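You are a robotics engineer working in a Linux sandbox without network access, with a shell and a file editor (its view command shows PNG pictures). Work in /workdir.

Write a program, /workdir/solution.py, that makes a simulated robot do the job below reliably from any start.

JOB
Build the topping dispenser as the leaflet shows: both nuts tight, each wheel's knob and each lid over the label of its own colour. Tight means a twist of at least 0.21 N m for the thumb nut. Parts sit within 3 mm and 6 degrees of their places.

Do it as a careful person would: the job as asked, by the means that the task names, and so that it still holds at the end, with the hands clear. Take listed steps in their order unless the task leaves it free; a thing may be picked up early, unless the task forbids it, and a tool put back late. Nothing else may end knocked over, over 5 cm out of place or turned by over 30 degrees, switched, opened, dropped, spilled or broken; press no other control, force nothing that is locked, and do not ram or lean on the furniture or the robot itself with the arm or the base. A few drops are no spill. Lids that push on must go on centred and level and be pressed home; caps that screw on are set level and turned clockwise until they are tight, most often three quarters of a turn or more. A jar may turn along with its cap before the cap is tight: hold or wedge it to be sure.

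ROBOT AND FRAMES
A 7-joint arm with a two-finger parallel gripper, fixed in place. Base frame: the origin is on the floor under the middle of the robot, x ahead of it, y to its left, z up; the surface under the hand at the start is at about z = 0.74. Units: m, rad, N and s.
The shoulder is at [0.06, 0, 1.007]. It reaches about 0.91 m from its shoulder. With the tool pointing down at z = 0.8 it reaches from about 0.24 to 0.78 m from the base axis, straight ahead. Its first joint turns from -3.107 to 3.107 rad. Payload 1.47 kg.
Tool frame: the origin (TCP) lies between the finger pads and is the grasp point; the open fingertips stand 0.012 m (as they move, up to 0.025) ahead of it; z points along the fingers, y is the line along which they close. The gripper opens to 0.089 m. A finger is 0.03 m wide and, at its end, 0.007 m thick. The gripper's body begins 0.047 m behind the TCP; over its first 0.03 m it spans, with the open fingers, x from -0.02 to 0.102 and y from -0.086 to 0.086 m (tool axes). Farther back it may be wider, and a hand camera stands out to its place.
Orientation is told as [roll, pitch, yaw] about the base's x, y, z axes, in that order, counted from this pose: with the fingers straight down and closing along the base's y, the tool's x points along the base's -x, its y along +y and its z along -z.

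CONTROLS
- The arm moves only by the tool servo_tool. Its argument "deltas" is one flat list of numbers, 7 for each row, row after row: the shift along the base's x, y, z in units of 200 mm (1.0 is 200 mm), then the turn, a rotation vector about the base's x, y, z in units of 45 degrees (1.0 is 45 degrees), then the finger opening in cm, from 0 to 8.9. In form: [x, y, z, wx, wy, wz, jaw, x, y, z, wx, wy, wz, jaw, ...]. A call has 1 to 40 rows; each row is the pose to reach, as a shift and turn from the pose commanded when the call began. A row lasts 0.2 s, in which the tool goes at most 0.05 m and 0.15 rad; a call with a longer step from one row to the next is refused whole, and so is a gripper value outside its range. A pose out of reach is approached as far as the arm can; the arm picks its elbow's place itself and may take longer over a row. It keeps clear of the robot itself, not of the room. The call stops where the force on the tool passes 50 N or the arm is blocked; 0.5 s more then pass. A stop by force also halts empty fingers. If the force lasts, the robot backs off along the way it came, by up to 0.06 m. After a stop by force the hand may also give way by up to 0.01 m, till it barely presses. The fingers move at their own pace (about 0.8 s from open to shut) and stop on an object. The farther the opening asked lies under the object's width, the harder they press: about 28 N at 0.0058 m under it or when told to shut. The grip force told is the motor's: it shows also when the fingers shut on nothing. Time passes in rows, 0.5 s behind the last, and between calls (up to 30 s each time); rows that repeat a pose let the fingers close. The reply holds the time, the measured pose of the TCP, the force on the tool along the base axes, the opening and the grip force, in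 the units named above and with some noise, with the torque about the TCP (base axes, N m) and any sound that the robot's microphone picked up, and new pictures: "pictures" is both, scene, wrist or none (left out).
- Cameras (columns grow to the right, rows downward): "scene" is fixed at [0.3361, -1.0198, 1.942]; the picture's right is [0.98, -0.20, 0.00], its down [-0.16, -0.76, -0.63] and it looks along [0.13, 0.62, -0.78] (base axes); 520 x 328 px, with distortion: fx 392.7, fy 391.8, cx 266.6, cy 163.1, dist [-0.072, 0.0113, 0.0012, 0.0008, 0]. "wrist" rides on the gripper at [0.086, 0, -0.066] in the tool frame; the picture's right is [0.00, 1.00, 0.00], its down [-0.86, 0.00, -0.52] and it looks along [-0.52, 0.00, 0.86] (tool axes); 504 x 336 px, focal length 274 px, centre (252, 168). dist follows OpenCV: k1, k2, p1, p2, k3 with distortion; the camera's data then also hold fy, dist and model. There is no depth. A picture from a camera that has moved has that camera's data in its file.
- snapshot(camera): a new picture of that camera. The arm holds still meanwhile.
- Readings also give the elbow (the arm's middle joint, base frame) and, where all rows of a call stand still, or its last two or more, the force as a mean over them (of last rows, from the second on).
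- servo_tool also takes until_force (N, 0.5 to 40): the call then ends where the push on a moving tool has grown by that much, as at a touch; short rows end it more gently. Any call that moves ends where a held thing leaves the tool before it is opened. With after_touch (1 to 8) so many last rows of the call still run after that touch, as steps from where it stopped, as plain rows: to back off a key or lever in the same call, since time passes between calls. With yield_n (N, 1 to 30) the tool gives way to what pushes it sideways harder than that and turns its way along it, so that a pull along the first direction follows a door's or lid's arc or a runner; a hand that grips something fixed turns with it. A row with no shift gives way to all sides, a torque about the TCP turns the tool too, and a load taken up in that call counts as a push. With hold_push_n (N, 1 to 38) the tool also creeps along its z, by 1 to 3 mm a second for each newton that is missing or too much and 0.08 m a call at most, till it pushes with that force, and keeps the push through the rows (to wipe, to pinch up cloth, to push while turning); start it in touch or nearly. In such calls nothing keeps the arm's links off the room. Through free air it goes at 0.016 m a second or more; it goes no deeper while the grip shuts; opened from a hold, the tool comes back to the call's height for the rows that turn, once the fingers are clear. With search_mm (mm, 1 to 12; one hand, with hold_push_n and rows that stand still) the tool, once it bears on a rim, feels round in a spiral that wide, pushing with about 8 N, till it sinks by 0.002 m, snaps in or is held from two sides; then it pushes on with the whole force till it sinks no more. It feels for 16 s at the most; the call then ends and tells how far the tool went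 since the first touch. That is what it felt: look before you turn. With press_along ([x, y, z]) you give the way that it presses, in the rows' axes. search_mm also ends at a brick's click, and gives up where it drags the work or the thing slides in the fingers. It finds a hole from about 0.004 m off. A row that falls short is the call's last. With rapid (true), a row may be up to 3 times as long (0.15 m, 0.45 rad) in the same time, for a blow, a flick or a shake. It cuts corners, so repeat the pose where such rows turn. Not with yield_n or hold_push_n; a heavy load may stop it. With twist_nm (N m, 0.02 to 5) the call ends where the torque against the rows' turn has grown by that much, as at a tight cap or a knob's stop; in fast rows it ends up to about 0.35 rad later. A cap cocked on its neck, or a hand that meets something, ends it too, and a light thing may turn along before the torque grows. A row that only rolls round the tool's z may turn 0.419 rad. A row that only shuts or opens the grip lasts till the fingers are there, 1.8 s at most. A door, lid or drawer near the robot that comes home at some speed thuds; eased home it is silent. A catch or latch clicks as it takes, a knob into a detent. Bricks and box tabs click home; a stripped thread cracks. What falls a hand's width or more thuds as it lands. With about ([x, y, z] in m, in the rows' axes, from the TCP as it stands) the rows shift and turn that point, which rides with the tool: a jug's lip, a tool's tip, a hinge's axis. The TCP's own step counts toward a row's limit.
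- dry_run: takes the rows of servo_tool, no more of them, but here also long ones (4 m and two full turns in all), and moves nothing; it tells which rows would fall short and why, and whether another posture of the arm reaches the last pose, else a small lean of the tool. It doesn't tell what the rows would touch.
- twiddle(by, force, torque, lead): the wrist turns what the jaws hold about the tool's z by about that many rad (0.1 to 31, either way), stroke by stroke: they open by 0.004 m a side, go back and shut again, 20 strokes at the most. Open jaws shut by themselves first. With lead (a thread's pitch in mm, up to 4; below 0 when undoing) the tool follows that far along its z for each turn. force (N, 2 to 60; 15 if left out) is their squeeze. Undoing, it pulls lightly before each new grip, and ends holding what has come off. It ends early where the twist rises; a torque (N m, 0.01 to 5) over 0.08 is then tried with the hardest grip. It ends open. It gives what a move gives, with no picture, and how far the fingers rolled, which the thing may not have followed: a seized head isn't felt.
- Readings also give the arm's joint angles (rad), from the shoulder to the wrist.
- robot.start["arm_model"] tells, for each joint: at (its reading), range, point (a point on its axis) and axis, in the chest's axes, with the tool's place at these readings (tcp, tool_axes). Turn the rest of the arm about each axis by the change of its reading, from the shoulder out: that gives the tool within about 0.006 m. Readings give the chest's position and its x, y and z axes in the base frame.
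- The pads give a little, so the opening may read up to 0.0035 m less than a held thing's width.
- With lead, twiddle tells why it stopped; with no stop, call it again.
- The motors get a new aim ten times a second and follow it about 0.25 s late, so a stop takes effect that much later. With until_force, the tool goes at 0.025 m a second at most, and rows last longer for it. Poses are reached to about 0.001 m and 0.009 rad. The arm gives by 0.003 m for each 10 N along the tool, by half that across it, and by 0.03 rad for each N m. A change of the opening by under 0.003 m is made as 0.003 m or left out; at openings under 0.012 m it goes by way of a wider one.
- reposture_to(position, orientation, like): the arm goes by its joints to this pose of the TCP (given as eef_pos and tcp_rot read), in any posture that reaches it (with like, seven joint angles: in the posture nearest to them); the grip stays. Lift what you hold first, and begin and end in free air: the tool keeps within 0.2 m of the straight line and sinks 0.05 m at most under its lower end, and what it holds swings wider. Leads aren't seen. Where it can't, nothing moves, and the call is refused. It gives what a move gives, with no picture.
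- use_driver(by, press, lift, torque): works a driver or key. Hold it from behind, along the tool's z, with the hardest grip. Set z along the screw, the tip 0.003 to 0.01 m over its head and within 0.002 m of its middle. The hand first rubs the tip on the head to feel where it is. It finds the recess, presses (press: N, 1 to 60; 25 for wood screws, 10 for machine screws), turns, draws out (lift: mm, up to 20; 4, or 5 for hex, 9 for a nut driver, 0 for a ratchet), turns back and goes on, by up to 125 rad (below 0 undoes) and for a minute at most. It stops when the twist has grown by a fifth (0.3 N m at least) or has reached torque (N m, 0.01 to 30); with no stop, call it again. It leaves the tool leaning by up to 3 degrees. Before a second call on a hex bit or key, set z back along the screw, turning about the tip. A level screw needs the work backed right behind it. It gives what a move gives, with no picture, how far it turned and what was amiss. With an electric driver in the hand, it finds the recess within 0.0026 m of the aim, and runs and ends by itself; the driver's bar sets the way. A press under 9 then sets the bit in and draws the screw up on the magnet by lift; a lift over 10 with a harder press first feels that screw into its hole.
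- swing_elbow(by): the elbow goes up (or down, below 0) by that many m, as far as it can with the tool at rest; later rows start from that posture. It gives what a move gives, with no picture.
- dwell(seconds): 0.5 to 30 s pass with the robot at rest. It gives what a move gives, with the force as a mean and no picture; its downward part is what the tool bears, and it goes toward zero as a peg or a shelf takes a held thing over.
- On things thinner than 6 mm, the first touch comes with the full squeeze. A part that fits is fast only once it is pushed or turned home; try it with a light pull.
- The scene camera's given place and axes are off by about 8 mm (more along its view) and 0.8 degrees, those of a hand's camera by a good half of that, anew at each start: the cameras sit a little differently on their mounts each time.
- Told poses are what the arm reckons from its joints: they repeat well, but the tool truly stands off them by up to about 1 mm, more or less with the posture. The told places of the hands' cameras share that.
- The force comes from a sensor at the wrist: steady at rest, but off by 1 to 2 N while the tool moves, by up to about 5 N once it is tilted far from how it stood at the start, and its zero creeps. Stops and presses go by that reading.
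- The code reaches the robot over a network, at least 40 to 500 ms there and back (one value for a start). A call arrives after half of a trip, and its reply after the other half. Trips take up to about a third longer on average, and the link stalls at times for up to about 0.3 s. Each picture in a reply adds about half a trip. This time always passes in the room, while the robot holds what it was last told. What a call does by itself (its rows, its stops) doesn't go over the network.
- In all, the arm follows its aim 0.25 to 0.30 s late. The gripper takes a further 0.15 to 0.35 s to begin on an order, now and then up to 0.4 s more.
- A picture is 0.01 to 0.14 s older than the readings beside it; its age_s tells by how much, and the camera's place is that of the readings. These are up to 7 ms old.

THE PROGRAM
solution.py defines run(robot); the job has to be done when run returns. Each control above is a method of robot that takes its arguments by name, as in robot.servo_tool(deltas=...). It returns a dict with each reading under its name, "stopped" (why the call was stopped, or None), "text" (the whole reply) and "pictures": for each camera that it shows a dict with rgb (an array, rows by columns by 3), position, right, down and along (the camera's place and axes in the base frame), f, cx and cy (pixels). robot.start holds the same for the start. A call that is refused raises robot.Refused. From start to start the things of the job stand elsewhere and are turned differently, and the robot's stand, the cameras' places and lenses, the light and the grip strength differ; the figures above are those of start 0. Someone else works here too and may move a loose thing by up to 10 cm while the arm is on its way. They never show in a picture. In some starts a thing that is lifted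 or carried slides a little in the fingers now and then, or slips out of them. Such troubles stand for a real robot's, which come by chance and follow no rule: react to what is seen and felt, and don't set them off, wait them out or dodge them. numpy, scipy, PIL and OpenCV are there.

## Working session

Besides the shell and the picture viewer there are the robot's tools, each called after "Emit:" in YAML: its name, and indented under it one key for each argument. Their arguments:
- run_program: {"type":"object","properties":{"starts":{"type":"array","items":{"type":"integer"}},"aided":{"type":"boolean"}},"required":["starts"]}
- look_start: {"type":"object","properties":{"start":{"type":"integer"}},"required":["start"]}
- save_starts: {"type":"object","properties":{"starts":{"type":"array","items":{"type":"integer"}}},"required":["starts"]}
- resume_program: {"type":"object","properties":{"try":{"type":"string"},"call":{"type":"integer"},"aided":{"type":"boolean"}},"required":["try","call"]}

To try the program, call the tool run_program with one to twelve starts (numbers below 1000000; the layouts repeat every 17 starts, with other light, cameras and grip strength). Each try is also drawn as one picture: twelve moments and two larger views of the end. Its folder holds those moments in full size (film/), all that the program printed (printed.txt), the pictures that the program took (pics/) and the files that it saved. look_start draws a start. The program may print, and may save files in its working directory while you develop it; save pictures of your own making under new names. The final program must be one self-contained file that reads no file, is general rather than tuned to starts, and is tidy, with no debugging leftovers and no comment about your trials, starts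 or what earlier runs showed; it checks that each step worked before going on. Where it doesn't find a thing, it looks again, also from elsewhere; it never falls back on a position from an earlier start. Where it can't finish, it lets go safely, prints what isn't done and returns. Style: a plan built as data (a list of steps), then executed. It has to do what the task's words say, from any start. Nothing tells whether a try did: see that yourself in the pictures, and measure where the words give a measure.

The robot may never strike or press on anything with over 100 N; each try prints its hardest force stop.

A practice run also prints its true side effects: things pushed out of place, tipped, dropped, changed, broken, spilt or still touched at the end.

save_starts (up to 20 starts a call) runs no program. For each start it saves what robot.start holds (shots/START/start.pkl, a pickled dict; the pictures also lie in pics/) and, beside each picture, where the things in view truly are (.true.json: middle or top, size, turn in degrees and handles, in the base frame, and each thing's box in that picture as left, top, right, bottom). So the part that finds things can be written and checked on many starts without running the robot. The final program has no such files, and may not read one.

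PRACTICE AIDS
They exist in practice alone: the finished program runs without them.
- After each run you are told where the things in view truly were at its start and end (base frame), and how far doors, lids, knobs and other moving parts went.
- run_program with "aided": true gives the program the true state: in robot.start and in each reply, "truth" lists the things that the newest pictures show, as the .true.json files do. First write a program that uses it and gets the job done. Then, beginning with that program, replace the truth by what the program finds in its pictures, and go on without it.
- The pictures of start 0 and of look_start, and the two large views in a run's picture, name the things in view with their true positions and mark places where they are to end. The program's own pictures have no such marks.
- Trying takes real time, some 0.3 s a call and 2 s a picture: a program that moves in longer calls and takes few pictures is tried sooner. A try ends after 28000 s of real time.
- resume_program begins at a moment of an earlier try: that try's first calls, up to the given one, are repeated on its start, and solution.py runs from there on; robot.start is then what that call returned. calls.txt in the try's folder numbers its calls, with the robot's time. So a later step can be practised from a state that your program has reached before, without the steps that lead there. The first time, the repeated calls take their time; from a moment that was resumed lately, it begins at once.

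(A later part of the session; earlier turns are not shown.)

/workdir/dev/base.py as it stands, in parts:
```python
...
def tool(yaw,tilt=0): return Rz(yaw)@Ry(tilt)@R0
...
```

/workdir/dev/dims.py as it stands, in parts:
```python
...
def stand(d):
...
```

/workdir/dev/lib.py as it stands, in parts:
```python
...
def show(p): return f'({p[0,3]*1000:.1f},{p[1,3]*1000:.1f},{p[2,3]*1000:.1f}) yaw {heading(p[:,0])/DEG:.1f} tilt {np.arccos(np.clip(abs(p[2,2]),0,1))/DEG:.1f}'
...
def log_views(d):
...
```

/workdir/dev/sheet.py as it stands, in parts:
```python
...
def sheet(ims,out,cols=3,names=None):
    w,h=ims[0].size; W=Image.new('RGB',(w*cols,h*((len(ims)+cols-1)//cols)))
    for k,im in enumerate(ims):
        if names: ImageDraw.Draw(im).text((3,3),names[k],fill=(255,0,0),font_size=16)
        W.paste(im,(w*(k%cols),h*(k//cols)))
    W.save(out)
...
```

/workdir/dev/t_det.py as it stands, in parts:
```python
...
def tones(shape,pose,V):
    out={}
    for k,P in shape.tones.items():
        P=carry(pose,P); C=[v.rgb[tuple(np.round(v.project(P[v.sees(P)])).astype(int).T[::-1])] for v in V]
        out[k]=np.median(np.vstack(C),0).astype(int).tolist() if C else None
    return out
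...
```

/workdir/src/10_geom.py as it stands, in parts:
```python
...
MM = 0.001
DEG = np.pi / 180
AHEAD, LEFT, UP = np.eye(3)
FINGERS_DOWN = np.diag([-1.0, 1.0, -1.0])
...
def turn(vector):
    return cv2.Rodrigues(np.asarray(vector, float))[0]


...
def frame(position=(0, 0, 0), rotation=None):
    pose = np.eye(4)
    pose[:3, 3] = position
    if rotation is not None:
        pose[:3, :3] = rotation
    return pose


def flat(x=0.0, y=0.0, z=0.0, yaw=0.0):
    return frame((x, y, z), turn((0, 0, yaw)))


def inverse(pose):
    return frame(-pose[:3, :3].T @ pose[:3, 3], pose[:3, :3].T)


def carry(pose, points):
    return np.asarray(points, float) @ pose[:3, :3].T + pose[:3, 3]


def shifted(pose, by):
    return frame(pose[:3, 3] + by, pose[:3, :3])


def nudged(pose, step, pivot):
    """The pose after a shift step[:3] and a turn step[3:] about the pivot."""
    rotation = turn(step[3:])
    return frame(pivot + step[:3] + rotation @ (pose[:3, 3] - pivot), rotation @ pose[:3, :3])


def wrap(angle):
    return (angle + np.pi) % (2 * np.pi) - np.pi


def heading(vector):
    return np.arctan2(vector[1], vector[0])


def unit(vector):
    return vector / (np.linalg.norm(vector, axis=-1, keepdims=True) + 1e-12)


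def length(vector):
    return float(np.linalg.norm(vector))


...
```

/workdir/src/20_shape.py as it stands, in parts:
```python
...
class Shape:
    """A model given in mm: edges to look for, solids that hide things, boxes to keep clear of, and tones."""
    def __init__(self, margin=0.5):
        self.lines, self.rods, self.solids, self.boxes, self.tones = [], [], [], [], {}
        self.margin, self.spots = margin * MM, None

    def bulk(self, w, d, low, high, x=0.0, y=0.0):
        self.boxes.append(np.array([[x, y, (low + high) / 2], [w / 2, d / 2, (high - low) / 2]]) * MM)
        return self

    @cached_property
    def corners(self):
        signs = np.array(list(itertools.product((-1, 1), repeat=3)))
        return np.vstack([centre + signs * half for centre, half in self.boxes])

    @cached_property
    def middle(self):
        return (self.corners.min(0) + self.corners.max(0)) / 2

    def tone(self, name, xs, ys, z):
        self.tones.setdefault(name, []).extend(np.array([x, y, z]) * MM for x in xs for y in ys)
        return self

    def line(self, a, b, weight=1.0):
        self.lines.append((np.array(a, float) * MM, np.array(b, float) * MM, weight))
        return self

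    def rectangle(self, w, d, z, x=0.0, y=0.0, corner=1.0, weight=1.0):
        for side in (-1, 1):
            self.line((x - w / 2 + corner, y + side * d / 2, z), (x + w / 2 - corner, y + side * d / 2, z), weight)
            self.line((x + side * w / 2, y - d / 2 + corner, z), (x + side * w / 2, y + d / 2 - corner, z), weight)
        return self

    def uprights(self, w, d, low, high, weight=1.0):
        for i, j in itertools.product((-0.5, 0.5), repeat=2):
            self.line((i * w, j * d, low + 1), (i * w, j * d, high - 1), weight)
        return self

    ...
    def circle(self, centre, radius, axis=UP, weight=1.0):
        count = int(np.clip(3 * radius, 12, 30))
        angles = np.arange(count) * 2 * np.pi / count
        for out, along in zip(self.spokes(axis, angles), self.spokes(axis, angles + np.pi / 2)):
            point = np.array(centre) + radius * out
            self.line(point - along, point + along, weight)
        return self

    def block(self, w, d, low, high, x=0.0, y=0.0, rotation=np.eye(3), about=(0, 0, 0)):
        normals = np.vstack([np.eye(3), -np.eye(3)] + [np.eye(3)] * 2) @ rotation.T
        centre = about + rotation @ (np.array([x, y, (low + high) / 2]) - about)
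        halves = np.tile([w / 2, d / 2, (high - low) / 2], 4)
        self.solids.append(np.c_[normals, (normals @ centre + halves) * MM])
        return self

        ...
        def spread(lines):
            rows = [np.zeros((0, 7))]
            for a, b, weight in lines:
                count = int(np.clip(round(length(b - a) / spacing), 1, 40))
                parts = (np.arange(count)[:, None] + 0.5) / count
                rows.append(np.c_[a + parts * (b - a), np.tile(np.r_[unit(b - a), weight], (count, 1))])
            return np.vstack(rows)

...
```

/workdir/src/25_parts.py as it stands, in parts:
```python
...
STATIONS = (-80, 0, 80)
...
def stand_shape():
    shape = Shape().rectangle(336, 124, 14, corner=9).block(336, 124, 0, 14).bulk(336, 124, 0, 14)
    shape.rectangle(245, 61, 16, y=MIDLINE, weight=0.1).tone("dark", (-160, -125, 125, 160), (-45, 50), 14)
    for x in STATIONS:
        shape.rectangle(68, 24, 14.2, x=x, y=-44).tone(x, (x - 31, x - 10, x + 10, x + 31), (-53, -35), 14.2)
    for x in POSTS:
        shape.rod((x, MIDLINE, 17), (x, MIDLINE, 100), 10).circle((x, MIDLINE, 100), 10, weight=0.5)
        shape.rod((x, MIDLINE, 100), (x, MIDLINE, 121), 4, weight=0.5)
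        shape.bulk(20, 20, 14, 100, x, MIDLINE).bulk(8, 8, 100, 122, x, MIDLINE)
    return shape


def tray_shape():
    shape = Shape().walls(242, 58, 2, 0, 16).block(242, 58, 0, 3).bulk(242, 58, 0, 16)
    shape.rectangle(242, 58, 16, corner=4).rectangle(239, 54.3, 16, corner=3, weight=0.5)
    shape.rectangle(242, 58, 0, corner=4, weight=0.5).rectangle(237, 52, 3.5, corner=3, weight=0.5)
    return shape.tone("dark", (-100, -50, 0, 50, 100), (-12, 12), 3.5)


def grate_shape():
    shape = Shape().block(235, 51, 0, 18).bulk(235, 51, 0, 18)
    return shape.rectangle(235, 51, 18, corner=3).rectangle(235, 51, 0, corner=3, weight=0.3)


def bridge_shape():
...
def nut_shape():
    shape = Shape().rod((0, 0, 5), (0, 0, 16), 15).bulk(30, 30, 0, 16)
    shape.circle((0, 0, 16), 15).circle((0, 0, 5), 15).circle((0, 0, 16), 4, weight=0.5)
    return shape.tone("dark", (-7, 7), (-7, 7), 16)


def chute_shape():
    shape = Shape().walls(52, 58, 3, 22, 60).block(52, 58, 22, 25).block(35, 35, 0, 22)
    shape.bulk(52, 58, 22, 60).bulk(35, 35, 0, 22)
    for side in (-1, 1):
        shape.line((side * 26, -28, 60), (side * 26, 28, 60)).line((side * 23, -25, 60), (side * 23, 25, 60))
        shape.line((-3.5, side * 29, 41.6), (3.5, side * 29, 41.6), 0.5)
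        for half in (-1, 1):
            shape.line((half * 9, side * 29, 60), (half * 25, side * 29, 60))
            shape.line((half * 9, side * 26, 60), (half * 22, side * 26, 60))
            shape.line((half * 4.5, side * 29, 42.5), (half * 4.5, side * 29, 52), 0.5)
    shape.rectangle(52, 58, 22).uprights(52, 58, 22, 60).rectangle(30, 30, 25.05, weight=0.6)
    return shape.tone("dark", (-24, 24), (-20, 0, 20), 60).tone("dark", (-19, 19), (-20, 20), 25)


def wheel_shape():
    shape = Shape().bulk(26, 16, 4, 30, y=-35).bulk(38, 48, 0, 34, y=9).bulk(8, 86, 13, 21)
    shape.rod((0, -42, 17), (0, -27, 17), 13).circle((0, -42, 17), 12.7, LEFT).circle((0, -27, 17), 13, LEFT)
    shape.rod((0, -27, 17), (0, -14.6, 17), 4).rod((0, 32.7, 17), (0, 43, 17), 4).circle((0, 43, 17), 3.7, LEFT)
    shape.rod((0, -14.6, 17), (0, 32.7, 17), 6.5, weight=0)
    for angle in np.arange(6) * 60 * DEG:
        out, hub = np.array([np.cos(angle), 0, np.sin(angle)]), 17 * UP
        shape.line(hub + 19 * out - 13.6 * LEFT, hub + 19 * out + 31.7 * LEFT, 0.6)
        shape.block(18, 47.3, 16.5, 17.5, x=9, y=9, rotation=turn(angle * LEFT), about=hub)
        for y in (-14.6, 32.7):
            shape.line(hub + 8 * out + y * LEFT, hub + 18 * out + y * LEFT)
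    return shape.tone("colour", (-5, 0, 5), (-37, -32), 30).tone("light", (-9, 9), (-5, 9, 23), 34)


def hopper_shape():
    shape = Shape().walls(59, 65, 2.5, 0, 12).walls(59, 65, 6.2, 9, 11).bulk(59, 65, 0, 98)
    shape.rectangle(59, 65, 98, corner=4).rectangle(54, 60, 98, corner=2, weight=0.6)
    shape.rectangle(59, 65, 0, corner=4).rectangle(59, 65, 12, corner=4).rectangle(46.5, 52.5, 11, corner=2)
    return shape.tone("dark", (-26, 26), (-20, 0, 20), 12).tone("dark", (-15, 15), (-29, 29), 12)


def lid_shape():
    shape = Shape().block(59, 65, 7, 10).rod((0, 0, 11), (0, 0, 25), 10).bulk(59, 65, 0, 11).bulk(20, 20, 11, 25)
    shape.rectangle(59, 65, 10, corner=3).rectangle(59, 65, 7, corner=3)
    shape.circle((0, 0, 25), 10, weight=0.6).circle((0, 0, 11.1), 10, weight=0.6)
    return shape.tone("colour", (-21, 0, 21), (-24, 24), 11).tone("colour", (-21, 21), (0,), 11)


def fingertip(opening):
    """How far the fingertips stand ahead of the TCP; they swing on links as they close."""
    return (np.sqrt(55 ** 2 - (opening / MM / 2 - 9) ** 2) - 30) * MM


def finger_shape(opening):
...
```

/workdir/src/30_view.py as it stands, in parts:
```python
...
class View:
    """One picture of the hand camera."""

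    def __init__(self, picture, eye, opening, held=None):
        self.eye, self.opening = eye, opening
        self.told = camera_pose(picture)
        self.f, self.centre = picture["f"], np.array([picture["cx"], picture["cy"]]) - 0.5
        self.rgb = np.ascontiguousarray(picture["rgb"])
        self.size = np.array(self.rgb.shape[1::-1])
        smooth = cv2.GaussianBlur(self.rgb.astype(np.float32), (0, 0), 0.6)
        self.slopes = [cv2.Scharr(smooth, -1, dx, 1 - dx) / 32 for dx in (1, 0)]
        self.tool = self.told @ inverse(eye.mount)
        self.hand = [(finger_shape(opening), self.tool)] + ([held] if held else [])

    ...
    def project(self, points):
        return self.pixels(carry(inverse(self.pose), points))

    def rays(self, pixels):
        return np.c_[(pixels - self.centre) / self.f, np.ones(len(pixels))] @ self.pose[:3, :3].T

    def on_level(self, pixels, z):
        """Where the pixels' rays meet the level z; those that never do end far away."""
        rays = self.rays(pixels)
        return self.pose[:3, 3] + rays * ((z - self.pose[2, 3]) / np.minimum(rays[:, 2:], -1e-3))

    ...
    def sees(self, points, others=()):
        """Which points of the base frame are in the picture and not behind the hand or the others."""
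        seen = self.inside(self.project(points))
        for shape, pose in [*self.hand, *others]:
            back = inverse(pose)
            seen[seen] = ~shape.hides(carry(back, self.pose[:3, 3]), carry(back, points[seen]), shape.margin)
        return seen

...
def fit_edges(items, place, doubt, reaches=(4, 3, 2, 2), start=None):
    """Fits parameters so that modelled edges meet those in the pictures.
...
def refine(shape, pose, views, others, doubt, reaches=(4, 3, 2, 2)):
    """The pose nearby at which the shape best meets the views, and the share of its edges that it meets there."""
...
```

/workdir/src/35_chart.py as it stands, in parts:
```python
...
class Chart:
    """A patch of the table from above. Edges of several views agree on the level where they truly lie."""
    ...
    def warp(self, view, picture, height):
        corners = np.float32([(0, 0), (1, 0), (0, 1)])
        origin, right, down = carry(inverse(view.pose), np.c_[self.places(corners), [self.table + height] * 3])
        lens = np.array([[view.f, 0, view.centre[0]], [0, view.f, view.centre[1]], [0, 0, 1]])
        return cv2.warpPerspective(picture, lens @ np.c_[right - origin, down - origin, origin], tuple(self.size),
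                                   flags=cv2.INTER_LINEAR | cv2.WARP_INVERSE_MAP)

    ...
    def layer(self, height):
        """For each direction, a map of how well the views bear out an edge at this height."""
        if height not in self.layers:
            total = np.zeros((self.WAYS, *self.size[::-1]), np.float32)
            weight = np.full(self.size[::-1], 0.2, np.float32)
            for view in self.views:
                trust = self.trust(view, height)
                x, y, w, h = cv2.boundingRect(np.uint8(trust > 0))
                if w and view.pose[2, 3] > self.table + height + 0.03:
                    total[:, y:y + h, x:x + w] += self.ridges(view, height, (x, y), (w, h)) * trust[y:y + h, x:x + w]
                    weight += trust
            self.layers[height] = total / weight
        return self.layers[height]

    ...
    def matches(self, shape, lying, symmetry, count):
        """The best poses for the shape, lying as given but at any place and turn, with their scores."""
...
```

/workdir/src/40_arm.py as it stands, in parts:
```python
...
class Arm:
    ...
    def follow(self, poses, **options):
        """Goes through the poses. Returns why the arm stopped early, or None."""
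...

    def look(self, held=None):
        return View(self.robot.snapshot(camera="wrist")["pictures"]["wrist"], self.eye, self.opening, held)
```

View /workdir/v/a.png

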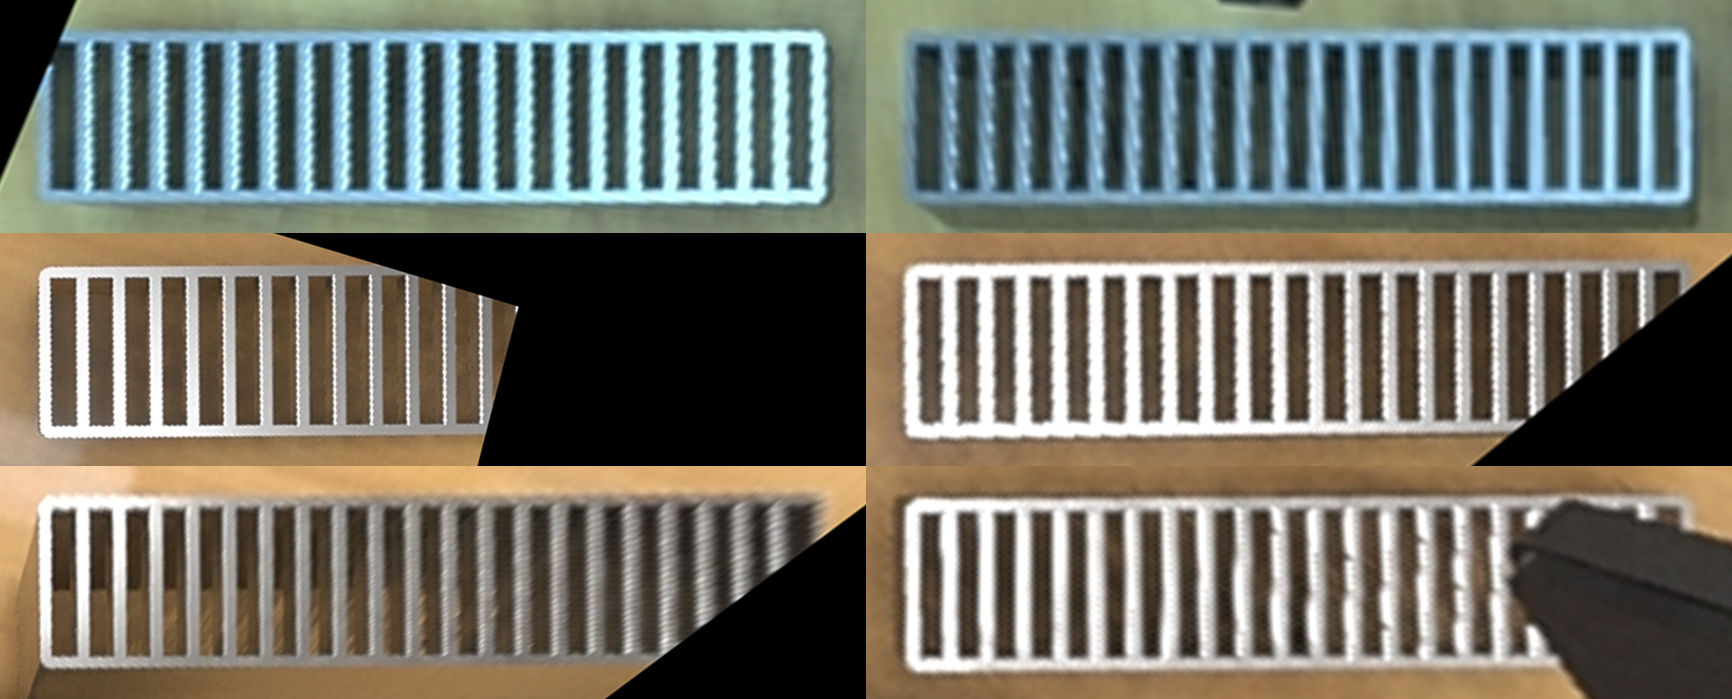

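View /workdir/v/b.png

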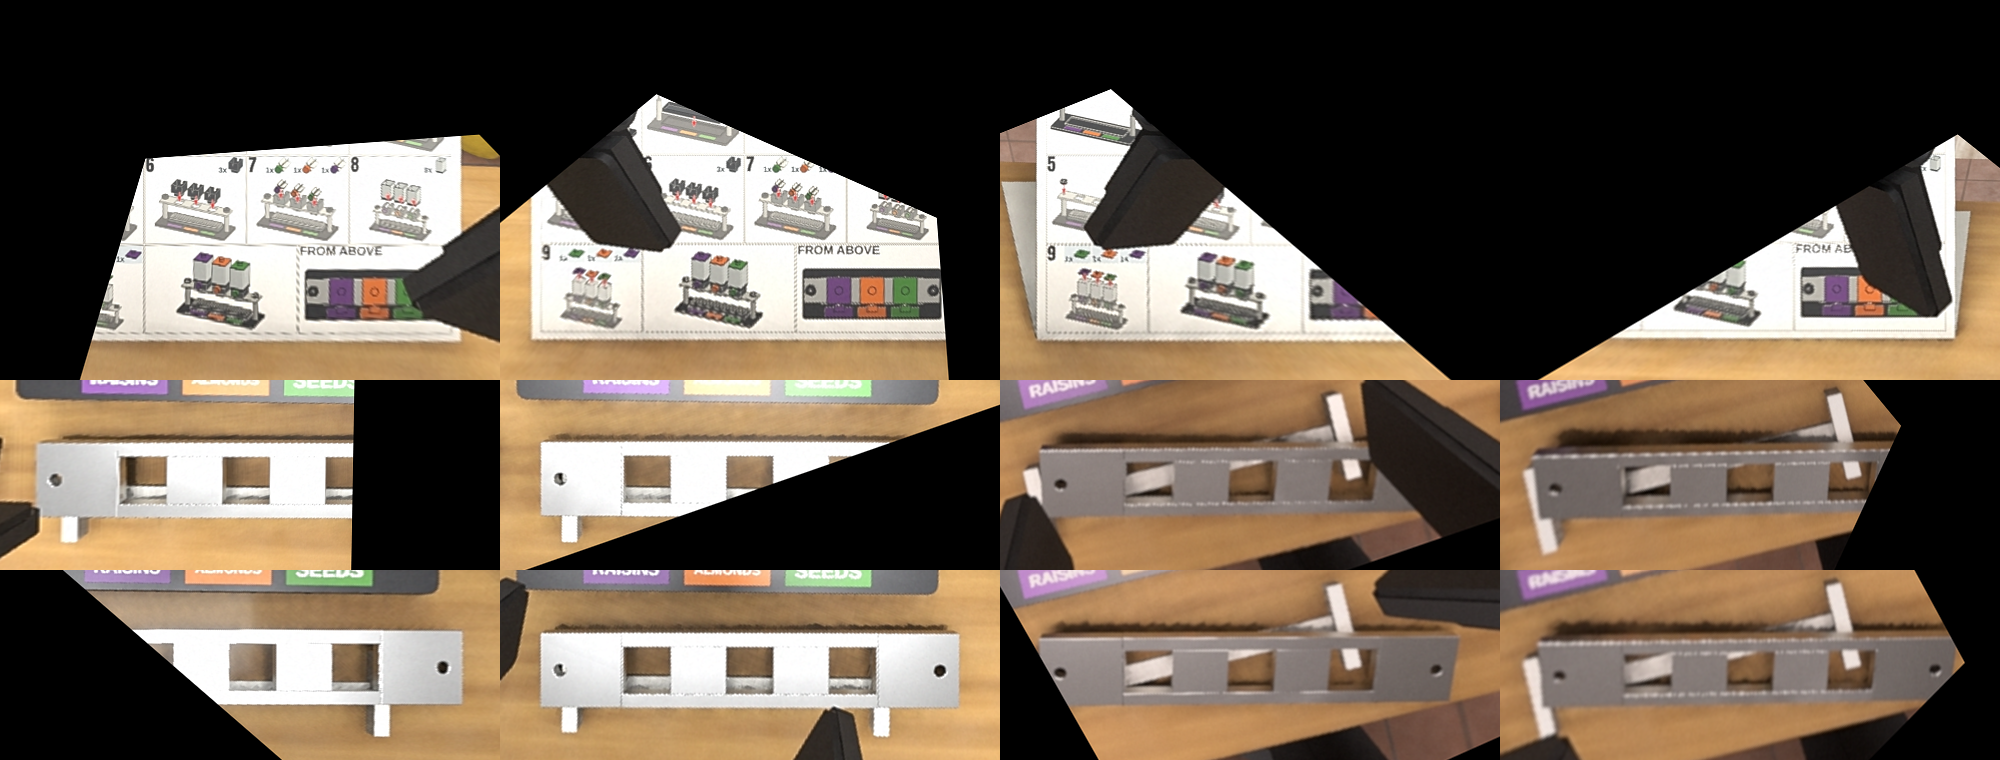

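```bash
cd /workdir && python - <<'E'
import re
s=open('src/25_parts.py').read()
s=s.replace('''.tone("dark", (-160, -125, 125, 160), (-45, 50), 14)''','''.tone("grey", (-160, -125, 125, 160), (-45, 50), 14)''')
s=s.replace('''    shape.rectangle(242, 58, 0, corner=4, weight=0.5).rectangle(237, 52, 3.5, corner=3, weight=0.5)
    return shape.tone("dark", (-100, -50, 0, 50, 100), (-12, 12), 3.5)''','''    return shape.rectangle(242, 58, 0, corner=4, weight=0.5).rectangle(237, 52, 3.5, corner=3, weight=0.5)''')
s=s.replace('''    return shape.rectangle(235, 51, 18, corner=3).rectangle(235, 51, 0, corner=3, weight=0.3)''','''    for x, half in itertools.product((np.arange(20) - 9.5) * 11.05, (-1.5, 1.5)):
        shape.line((x + half, -8, 18), (x + half, 8, 18), 0.4)
    for x in (-117.5, -114.5, 114.5, 117.5):
        shape.line((x, -20, 18), (x, 20, 18))
    shape.rectangle(235, 51, 18, corner=3).rectangle(229, 45, 18, weight=0.5)
    return shape.rectangle(235, 51, 0, corner=3, weight=0.3)''')
s=s.replace('''    shape.circle((0, 0, 16), 15).circle((0, 0, 5), 15).circle((0, 0, 16), 4, weight=0.5)
    return shape.tone("dark", (-7, 7), (-7, 7), 16)''','''    return shape.circle((0, 0, 16), 15).circle((0, 0, 5), 15).circle((0, 0, 16), 4, weight=0.5)''')
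s=s.replace('''    shape.rectangle(52, 58, 22).uprights(52, 58, 22, 60).rectangle(30, 30, 25.05, weight=0.6)
    return shape.tone("dark", (-24, 24), (-20, 0, 20), 60).tone("dark", (-19, 19), (-20, 20), 25)''','''    return shape.rectangle(52, 58, 22).uprights(52, 58, 22, 60).rectangle(30, 30, 25.05, weight=0.6)''')
s=s.replace('''.tone("light", (-9, 9), (-5, 9, 23), 34)''','')
s=s.replace('''def fingertip(''','''def leaflet_shape():
    """The leaflet's frame lies in its sheet, with the origin on the lower edge."""
    shape = Shape().block(422, 300, -2, 0, y=150).bulk(440, 310, -120, 5, y=150).line((-211, 0, 0), (211, 0, 0))
    for x in (-211, 211):
        shape.line((x, 0, 0), (x, 150, 0), 0.4)
    return shape.tone("paper", range(-200, 201, 25), (15, 50, 95, 140), 0)


def fingertip(''')
open('src/25_parts.py','w').write(s)
s=open('src/30_view.py').read()
s=s.replace('''    @cached_property
    def open_sight''','''    def colours(self, points, others=()):
        columns, rows = np.round(self.project(points[self.sees(points, others)])).astype(int).T
        return self.rgb[rows, columns].astype(float)

    @cached_property
    def open_sight''')
s=s.replace('''    @cached_property
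    def edges(self):''','''    @cached_property
    def trust(self):
        """How much each pixel counts in a search: most where it looks straight down."""
        columns, rows = np.meshgrid(*(np.arange(count) for count in self.size))
        steep = -unit(self.rays(np.c_[columns.ravel(), rows.ravel()]))[:, 2].reshape(rows.shape)
        return np.float32(np.clip(2.5 * steep - 1.2, 0, 1) * self.open_sight)

    @cached_property
    def edges(self):''')
open('src/30_view.py','w').write(s)
s=open('src/35_chart.py').read()
s=re.sub(r'    def trust\(self.*?\n\n','''    def bare(self, wood):
        """A map of the cells where some view shows the table's own colour."""
        bare = np.zeros(self.size[::-1], bool)
        for view in self.views:
            ratio = np.log((cv2.blur(view.rgb, (3, 3)) + 5.0) / (wood + 5))
            alike = (np.ptp(ratio, axis=2) < 0.25) & (np.abs(ratio.mean(2)) < 0.35)
            bare |= self.warp(view, alike * view.trust, 0) > 0.3
        return ndimage.binary_closing(bare)

''',s,flags=re.S,count=1).replace("self.trust(view, height)","self.warp(view, view.trust, height)")
open('src/35_chart.py','w').write(s)
s=open('src/40_arm.py').read()
s=s.replace('''    def look(self, held=None):
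        return View(self.robot.snapshot(camera="wrist")["pictures"]["wrist"], self.eye, self.opening, held)
''','''    def rest(self, rows=1, **options):
        return self.follow([self.pose] * rows, **options)

    def set_jaw(self, opening):
        self.jaw = opening
        self.rest()

    def look(self, load=None):
        """A picture from the hand at rest. load: the shape in the hand and its pose there."""
        self.rest(pictures="wrist")
        return View(self.reply["pictures"]["wrist"], self.eye, self.opening)
''').replace('''def look(self, load=None):
        """A picture from the hand at rest. load: the shape in the hand and its pose there."""''','def look(self):')
open('src/40_arm.py','w').write(s)
s=open('src/30_view.py').read()
s=s.replace("opening, held=None):","opening):").replace("self.hand = [(finger_shape(opening), self.tool)] + ([held] if held else [])","self.fingers = finger_shape(opening), self.tool").replace("[*self.hand, *others]","[self.fingers, *others]")
open('src/30_view.py','w').write(s)
E
cat > src/27_kinds.py <<'E'
def hand_spheres(opening):
    """Spheres that wrap the fingers, the gripper and the camera: rows of x, y, z and radius in the tool's frame."""
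    half, tip = opening / MM / 2, fingertip(opening) / MM
    spheres = [(0, 0, -z, r) for z, r in ((100, 45), (135, 48), (175, 62), (225, 56), (270, 58))]
    spheres += [(88, 0, -72, 27), (62, 0, -102, 21)]
    for side in (-1, 1):
        spheres += [(0, side * (half / 2 + 22), -88, 25), (0, side * 22, -67, 22)]
        for back, r, count in ((3.5, 3.5, 4), (11, 4, 4), (19, 4.5, 4), (27, 6, 3), (36, 8, 3), (47, 13, 2), (60, 21, 1)):
            spheres += [(x, side * (half + r), tip - back, r) for x in np.linspace(-1, 1, count) * max(15 - r, 0)]
    return np.array(spheres) * MM


@dataclass(eq=False)
class Grasp:
    """The tool's pose in a part's frame. Parts are mounted with upright grasps; leaning ones reach farther."""
    tool: np.ndarray
    width: float
    upright: bool
    cost: float


def grasps(width, point, headings, leans=(0, 15, 28, 40, 50, 58), toward_camera=0, cost=0.0):
    """Grasps whose fingers reach down to the point. At heading 0 they close along y, with the camera toward -x."""
    found = []
    for angle, lean in itertools.product(np.multiply(headings, DEG), np.multiply(leans, DEG)):
        upright = turn(angle * UP) @ FINGERS_DOWN
        rotation = upright @ turn(lean * LEFT)
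        touch = np.array([-11 * MM * np.clip(lean / (45 * DEG), -1, 1), 0, fingertip(width * MM)])
        dip = (15 * MM - abs(touch[0])) * abs(np.sin(lean))
        position = (point + toward_camera * upright[:, 0]) * MM + dip * UP - rotation @ touch
        found.append(Grasp(frame(position, rotation), width * MM, lean == 0, cost + abs(lean)))
    return found


@dataclass(eq=False)
class Kind:
    """A sort of thing. entry: how far it slides into its seat, in mm. push: how hard it is pressed home, in N."""
    name: str
    shape: Shape
    count: int = 1
    symmetry: int = 1
    grasps: list = ()
    entry: float = 0
    push: float = 0
    lying: tuple = (frame(),)


ALONG_Y, ALONG_X, ALL_ROUND = (0, 180), (90, 270), range(0, 360, 15)
STAND = Kind("stand", stand_shape())
LEAFLET = Kind("leaflet", leaflet_shape(), lying=(frame(rotation=turn(60 * DEG * AHEAD)),))
TRAY = Kind("crumb tray", tray_shape(), 1, 2, grasps(58, (0, 0, 6), ALONG_Y, toward_camera=45)
            + grasps(58, (0, 0, 6), ALONG_Y, (15, 28, 40), -40, cost=0.3), entry=4, push=8)
GRATE = Kind("grate", grate_shape(), 1, 2, grasps(51, (0, 0, 10), ALONG_Y, (0,), 42)
             + grasps(51, (0, 0, 3), ALONG_Y, (15, 28, 40, 50))
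             + grasps(51, (0, 0, 3), ALONG_Y, (15, 28, 40, 50), -50, cost=0.5), entry=13)
BRIDGE = Kind("bridge plate", bridge_shape(), 1, 2, grasps(58, (0, 0, 0.5), ALONG_Y), entry=22, push=8,
              lying=(flat(z=12 * MM), frame()))
NUT = Kind("thumb nut", nut_shape(), 2, 24, grasps(30, (0, 0, 5), ALL_ROUND), entry=14)
CHUTE = Kind("chute", chute_shape(), 3, 2, grasps(52, (0, 0, 36), ALONG_X) + grasps(58, (0, 0, 34), ALONG_Y)
             + grasps(52, (0, 0, 46), ALONG_X, (0,), cost=0.4) + grasps(58, (0, 0, 46), ALONG_Y, (0,), cost=0.5),
             entry=22, push=12)
WHEEL = Kind("paddle wheel", wheel_shape(), 3, 1, grasps(26, (0, -39, 9), ALONG_X, (0,))
             + grasps(26, (0, -36, 4), ALONG_X, (15, 28, 40, 50, 58)), entry=31, push=6)
HOPPER = Kind("hopper", hopper_shape(), 3, 2, grasps(65, (0, 0, 70), ALONG_Y) + grasps(59, (0, 0, 76), ALONG_X, cost=0.2)
              + grasps(65, (0, 0, 66), ALONG_Y, (50, 58), -15, 0.4) + grasps(59, (0, 0, 66), ALONG_X, (50, 58), -15, 0.4),
              entry=9, push=20)
LID = Kind("lid", lid_shape(), 3, 2, grasps(20, (0, 0, 12.5), ALL_ROUND), entry=7, push=20)
PARTS = (BRIDGE, GRATE, TRAY, HOPPER, CHUTE, LID, WHEEL, NUT)


E
cat > src/50_scene.py <<'E'
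# ---------------------------------------------------------------- what is where

GOOD_FIT = 0.5
PLAY = 9 * MM
HOVER = 0.07


@dataclass(eq=False)
class Thing:
    """station: where along the stand the label of its colour is, if it has a colour."""
    kind: Kind
    pose: np.ndarray
    station: int = None
    mounted: bool = False

    @property
    def middle(self):
        return carry(self.pose, self.kind.shape.middle)

    def distance(self, points):
        """How far the points are from the thing; below zero inside it."""
        boxes = np.array(self.kind.shape.boxes)
        beyond = np.abs(carry(inverse(self.pose), points)[..., None, :] - boxes[:, 0]) - boxes[:, 1]
        return (np.linalg.norm(np.maximum(beyond, 0), axis=-1) + np.minimum(beyond.max(-1), 0)).min(-1)

    def gap(self, others):
        own = carry(self.pose, self.kind.shape.filling)
        return min((other.distance(own).min() for other in others), default=1.0)


def outlines(things):
    return [(thing.kind.shape, thing.pose) for thing in things]


def backed_off(tool, by=HOVER):
    return shifted(tool, by * unit(UP - tool[:3, 2]))


class Scene:
    """The things on the table, found and followed in pictures."""

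    def __init__(self):
        self.things, self.table, self.stand = [], 0.74, None
        self.grey, self.wood, self.labels, self.bare, self.chart = None, None, {}, None, None

    def loose(self, kind=None):
        return [thing for thing in self.things if thing.kind in PARTS and kind in (None, thing.kind) and not thing.mounted]

    def built(self):
        return [thing for thing in self.things if thing.mounted]

    def without(self, *things):
        return [thing for thing in self.things if thing not in things]

    def in_front_of(self, thing, ignore=()):
        """The outlines of whatever is near enough to hide some of the thing."""
        return outlines(other for other in self.without(thing, *ignore) if thing.gap([other]) < 0.1)

    @staticmethod
    def best_views(thing, views, count=5):
        points = carry(thing.pose, thing.kind.shape.filling)
        sights = [view.pose[:3, 3] - thing.middle for view in views]
        worth = np.array([view.sees(points).mean() ** 0.5 * sight[2] / (sight @ sight) for view, sight in zip(views, sights)])
        return [views[i] for i in np.argsort(-worth)[:count] if worth[i] > 0.3 * worth.max()]

    def fit(self, thing, views, doubt, tries=(frame(),), reaches=(4, 3, 2, 2), ignore=()):
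        """The best pose for the thing near where it is held to be, and how well that fits (0..1)."""
        views, others = self.best_views(thing, views), self.in_front_of(thing, ignore)
        return max((refine(thing.kind.shape, thing.pose @ start, views, others, doubt, reaches) for start in tries),
                   key=lambda result: result[1])

    def sightings(self, chart, kind, ignore=()):
        """Things of this kind that the chart shows, apart from the known ones, the surest first."""
        tries = [frame()]
        if kind is GRATE:
            tries = [flat(x=x * MM) for x in (0, -5.5, 5.5, -11, 11)]
        elif kind in (CHUTE, HOPPER, LID):
            tries.append(flat(yaw=90 * DEG))
        doubt = spread(4, 5, 6, 4) if kind is BRIDGE else spread(3, 0, 0, 5)
        rated = []
        for lying in kind.lying:
            for score, pose in chart.matches(kind.shape, lying, kind.symmetry, kind.count + 6):
                thing = Thing(kind, pose)
                if thing.gap(self.without(*ignore)) > -4 * MM:
                    thing.pose, share = self.fit(thing, chart.views, doubt, tries, (5, 4, 3, 2, 2), ignore)
                    rated.append((score + share, share, thing))
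        found = []
        for _, share, thing in sorted(rated, key=lambda entry: -entry[0]):
            if share > GOOD_FIT and thing.gap(found) > -4 * MM:
                thing.station = self.station_of(thing, chart.views)
                found.append(thing)
        return found

    def hue(self, thing, patch, views):
        """The direction in which a patch's colour leaves grey; glare changes it little."""
        points = carry(thing.pose, thing.kind.shape.tones[patch])
        colours = np.vstack([view.colours(points) for view in self.best_views(thing, views, 8)]) / self.grey
        return unit((colours / (colours.mean(1, keepdims=True) + 1e-6) - 1).sum(0))

    def station_of(self, thing, views):
        if "colour" not in thing.kind.shape.tones:
            return None
        hue = self.hue(thing, "colour", views)
        return max(STATIONS, key=lambda x: hue @ self.labels[x])

    def calibrate(self, views):
        """Finds the stand's pose, the table's height and the camera's true place together; reads the labels."""
        rough, eye = self.stand.pose, views[0].eye

        def place(x):
            return [inverse(view.told @ frame(x[6:9], turn(x[9:]))) @ nudged(rough, x[:6], rough[:3, 3]) for view in views]

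        x, share, _ = fit_edges([(view, STAND.shape, ()) for view in views], place,
                                np.r_[spread(10, 4, 0, 3), spread(6, 6, 0.6, 0.6)], (14, 10, 7, 5, 3, 2, 2, 1.5))
        eye.error, self.stand.pose = frame(x[6:9], turn(x[9:])), nudged(rough, x[:6], rough[:3, 3])
        self.table = self.stand.pose[2, 3]
        around = [(x * MM, y * MM, 0) for x in range(-200, 201, 20) for y in (-80, 85, 110, 135)]
        self.grey, self.wood = (np.median(np.vstack([view.colours(carry(self.stand.pose, points)) for view in views]), 0)
                                for points in (STAND.shape.tones["grey"], around))
        self.labels = {x: self.hue(self.stand, x, views) for x in STATIONS}
        return share

    def chart_of(self, views, centre, reach):
        """A chart of as much of the square round the centre as the views look down on."""
        below = np.array([view.on_level(view.centre[None], self.table)[0] for view in views])
        return Chart(views, np.maximum(centre - reach, below.min(0) - 0.36), np.minimum(centre + reach, below.max(0) + 0.36),
                     self.table)

    def find_leaflet(self, chart):
        """The long straight edge with the most paper leaning back from it."""
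        def paper(thing):
            points = carry(thing.pose, LEAFLET.shape.tones["paper"])
            colours = np.vstack([view.colours(points) for view in chart.views])
            return (colours[:, 2] > min(1.7 * self.wood[2], 220)).sum() / (len(colours) + 30)

        guesses = [Thing(LEAFLET, nudged(pose, np.r_[0, 0, 0, 0, 0, yaw], pose[:3, 3]))
                   for _, pose in chart.matches(LEAFLET.shape, LEAFLET.lying[0], 2, 150) for yaw in (0, np.pi)]
        leaflet = max(guesses, key=paper, default=None)
        if leaflet and paper(leaflet) > 0.4:
            leaflet.pose = self.fit(leaflet, chart.views, spread(15, 0, 0, 2), reaches=(12, 8, 4, 2))[0]
            self.things.append(leaflet)

    def take_stock(self, views):
        """Lists all the things that the views show round the stand, and notes where the table is bare."""
        self.chart = self.chart_of(views, self.stand.middle, 0.8)
        self.things, self.bare = [self.stand], self.chart.bare(self.wood)
        self.find_leaflet(self.chart)
        for kind in PARTS:
            self.things += self.sightings(self.chart, kind)[:kind.count]
        self.chart.layers.clear()

    def missing(self):
        return [kind.name for kind in PARTS if len(self.loose(kind)) < kind.count
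                or "colour" in kind.shape.tones and {thing.station for thing in self.loose(kind)} != set(STATIONS)]


E
python - <<'E'
s=open('/workdir/src/20_shape.py').read()
s=s.replace('''    def corners(self):
        signs = np.array(list(itertools.product((-1, 1), repeat=3)))
        return np.vstack([centre + signs * half for centre, half in self.boxes])
''','''    def filling(self):
        """A grid of points through the boxes, corners included."""
        return np.vstack([centre + list(itertools.product(*(np.linspace(-h, h, 3 + int(h / 0.013)) for h in half)))
                          for centre, half in self.boxes])
''').replace("self.corners","self.filling")
open('/workdir/src/20_shape.py','w').write(s)
E
cat >> dev/lib.py <<'E'
def plot(scene,size=480,extra=()):
    c=scene.chart; im=np.dstack([scene.bare*60+170]*3).astype(np.uint8); im=cv2.resize(im,None,fx=2,fy=2)
    for t in list(scene.things)+list(extra):
        col={None:(0,0,0),-80:(150,0,220),0:(255,120,0),80:(0,160,0)}[t.station]
        if t.kind is HOPPER: col=(0,100,255)
        for ce,h in t.kind.shape.boxes:
            P=carry(t.pose,ce+h*np.array(list(itertools.product((-1,1),repeat=3))))
            if t.kind is LEAFLET: P=P[1::2]
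            cv2.polylines(im,[cv2.convexHull(((P[:,:2]-c.low)/c.CELL*2).astype(np.int32))],True,col,2)
    im=np.ascontiguousarray(im.transpose(1,0,2)[::-1,::-1]); k=size/max(im.shape); im=cv2.resize(im,None,fx=k,fy=k,interpolation=cv2.INTER_AREA)
    out=Image.new('RGB',(size,size)); out.paste(Image.fromarray(im)); return out
def against_truth(scene,TT):
    out=[]
    for t in TT:
        k=[k for k in PARTS+(STAND,) if t['name'].endswith(k.name)]
        if not k: continue
        k=k[0]; c=[x for x in scene.things if x.kind is k]
        if not c: out.append('NO '+t['name']); continue
        x=min(c,key=lambda x:length(x.middle-t['centre'])); e=length(x.middle-t['centre'])*1000; a=wrap((heading(x.pose[:,0])-t['yaw']*DEG)*k.symmetry)/k.symmetry/DEG
        col={None:'',-80:'purple',0:'orange',80:'green'}[x.station]
        if e>2.2 or (abs(a)>2 and k is not NUT) or not t['name'].startswith(col): out.append(f"{t['name']} {e:.1f}mm {a:.0f}deg {col}")
    return out
E
cat > dev/t_stock.py <<'E'
exec(open('/workdir/dev/lib.py').read())
ims=[]
for d in sys.argv[1:]:
    L,eye,V=log_views(d); TT=list({(t['name'],tuple(t['centre'])):t for l in L for t in l['reply'].get('truth',[])}.values())
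    T=[t for t in TT if 'stand' in t['name']][0]; t0=time.time()
    s=Scene(); s.stand=Thing(STAND,flat(*T['centre'][:2],.74,T['yaw']*DEG),mounted=True); sh=s.calibrate(V[12:]); s.take_stock(V)
    print(d,round(sh,2),s.missing(),against_truth(s,TT),[show(t.pose) for t in s.things if t.kind in(LEAFLET,BRIDGE)],round(time.time()-t0))
    ims.append(plot(s))
sheet(ims,'v/a.png',4)
E
python dev/t_stock.py 008_start0 008_start5 008_start10 008_start13
```

```text
008_start0 0.87 [] [] ['(746.4,22.3,740.2) yaw -77.2 tilt 60.0', '(386.1,-40.8,751.8) yaw 100.9 tilt 0.1'] 16
008_start5 0.85 [] [] ['(809.5,41.0,740.5) yaw -78.8 tilt 60.0', '(406.1,62.3,752.4) yaw 98.1 tilt 0.3'] 14
008_start10 0.84 [] [] ['(659.3,-409.8,739.8) yaw -129.8 tilt 60.0', '(358.4,-153.6,751.0) yaw 33.6 tilt 10.2'] 14
008_start13 0.85 [] [] ['(507.9,-583.6,739.6) yaw -150.5 tilt 60.0', '(249.0,-281.0,751.5) yaw 37.3 tilt 0.3'] 13
```

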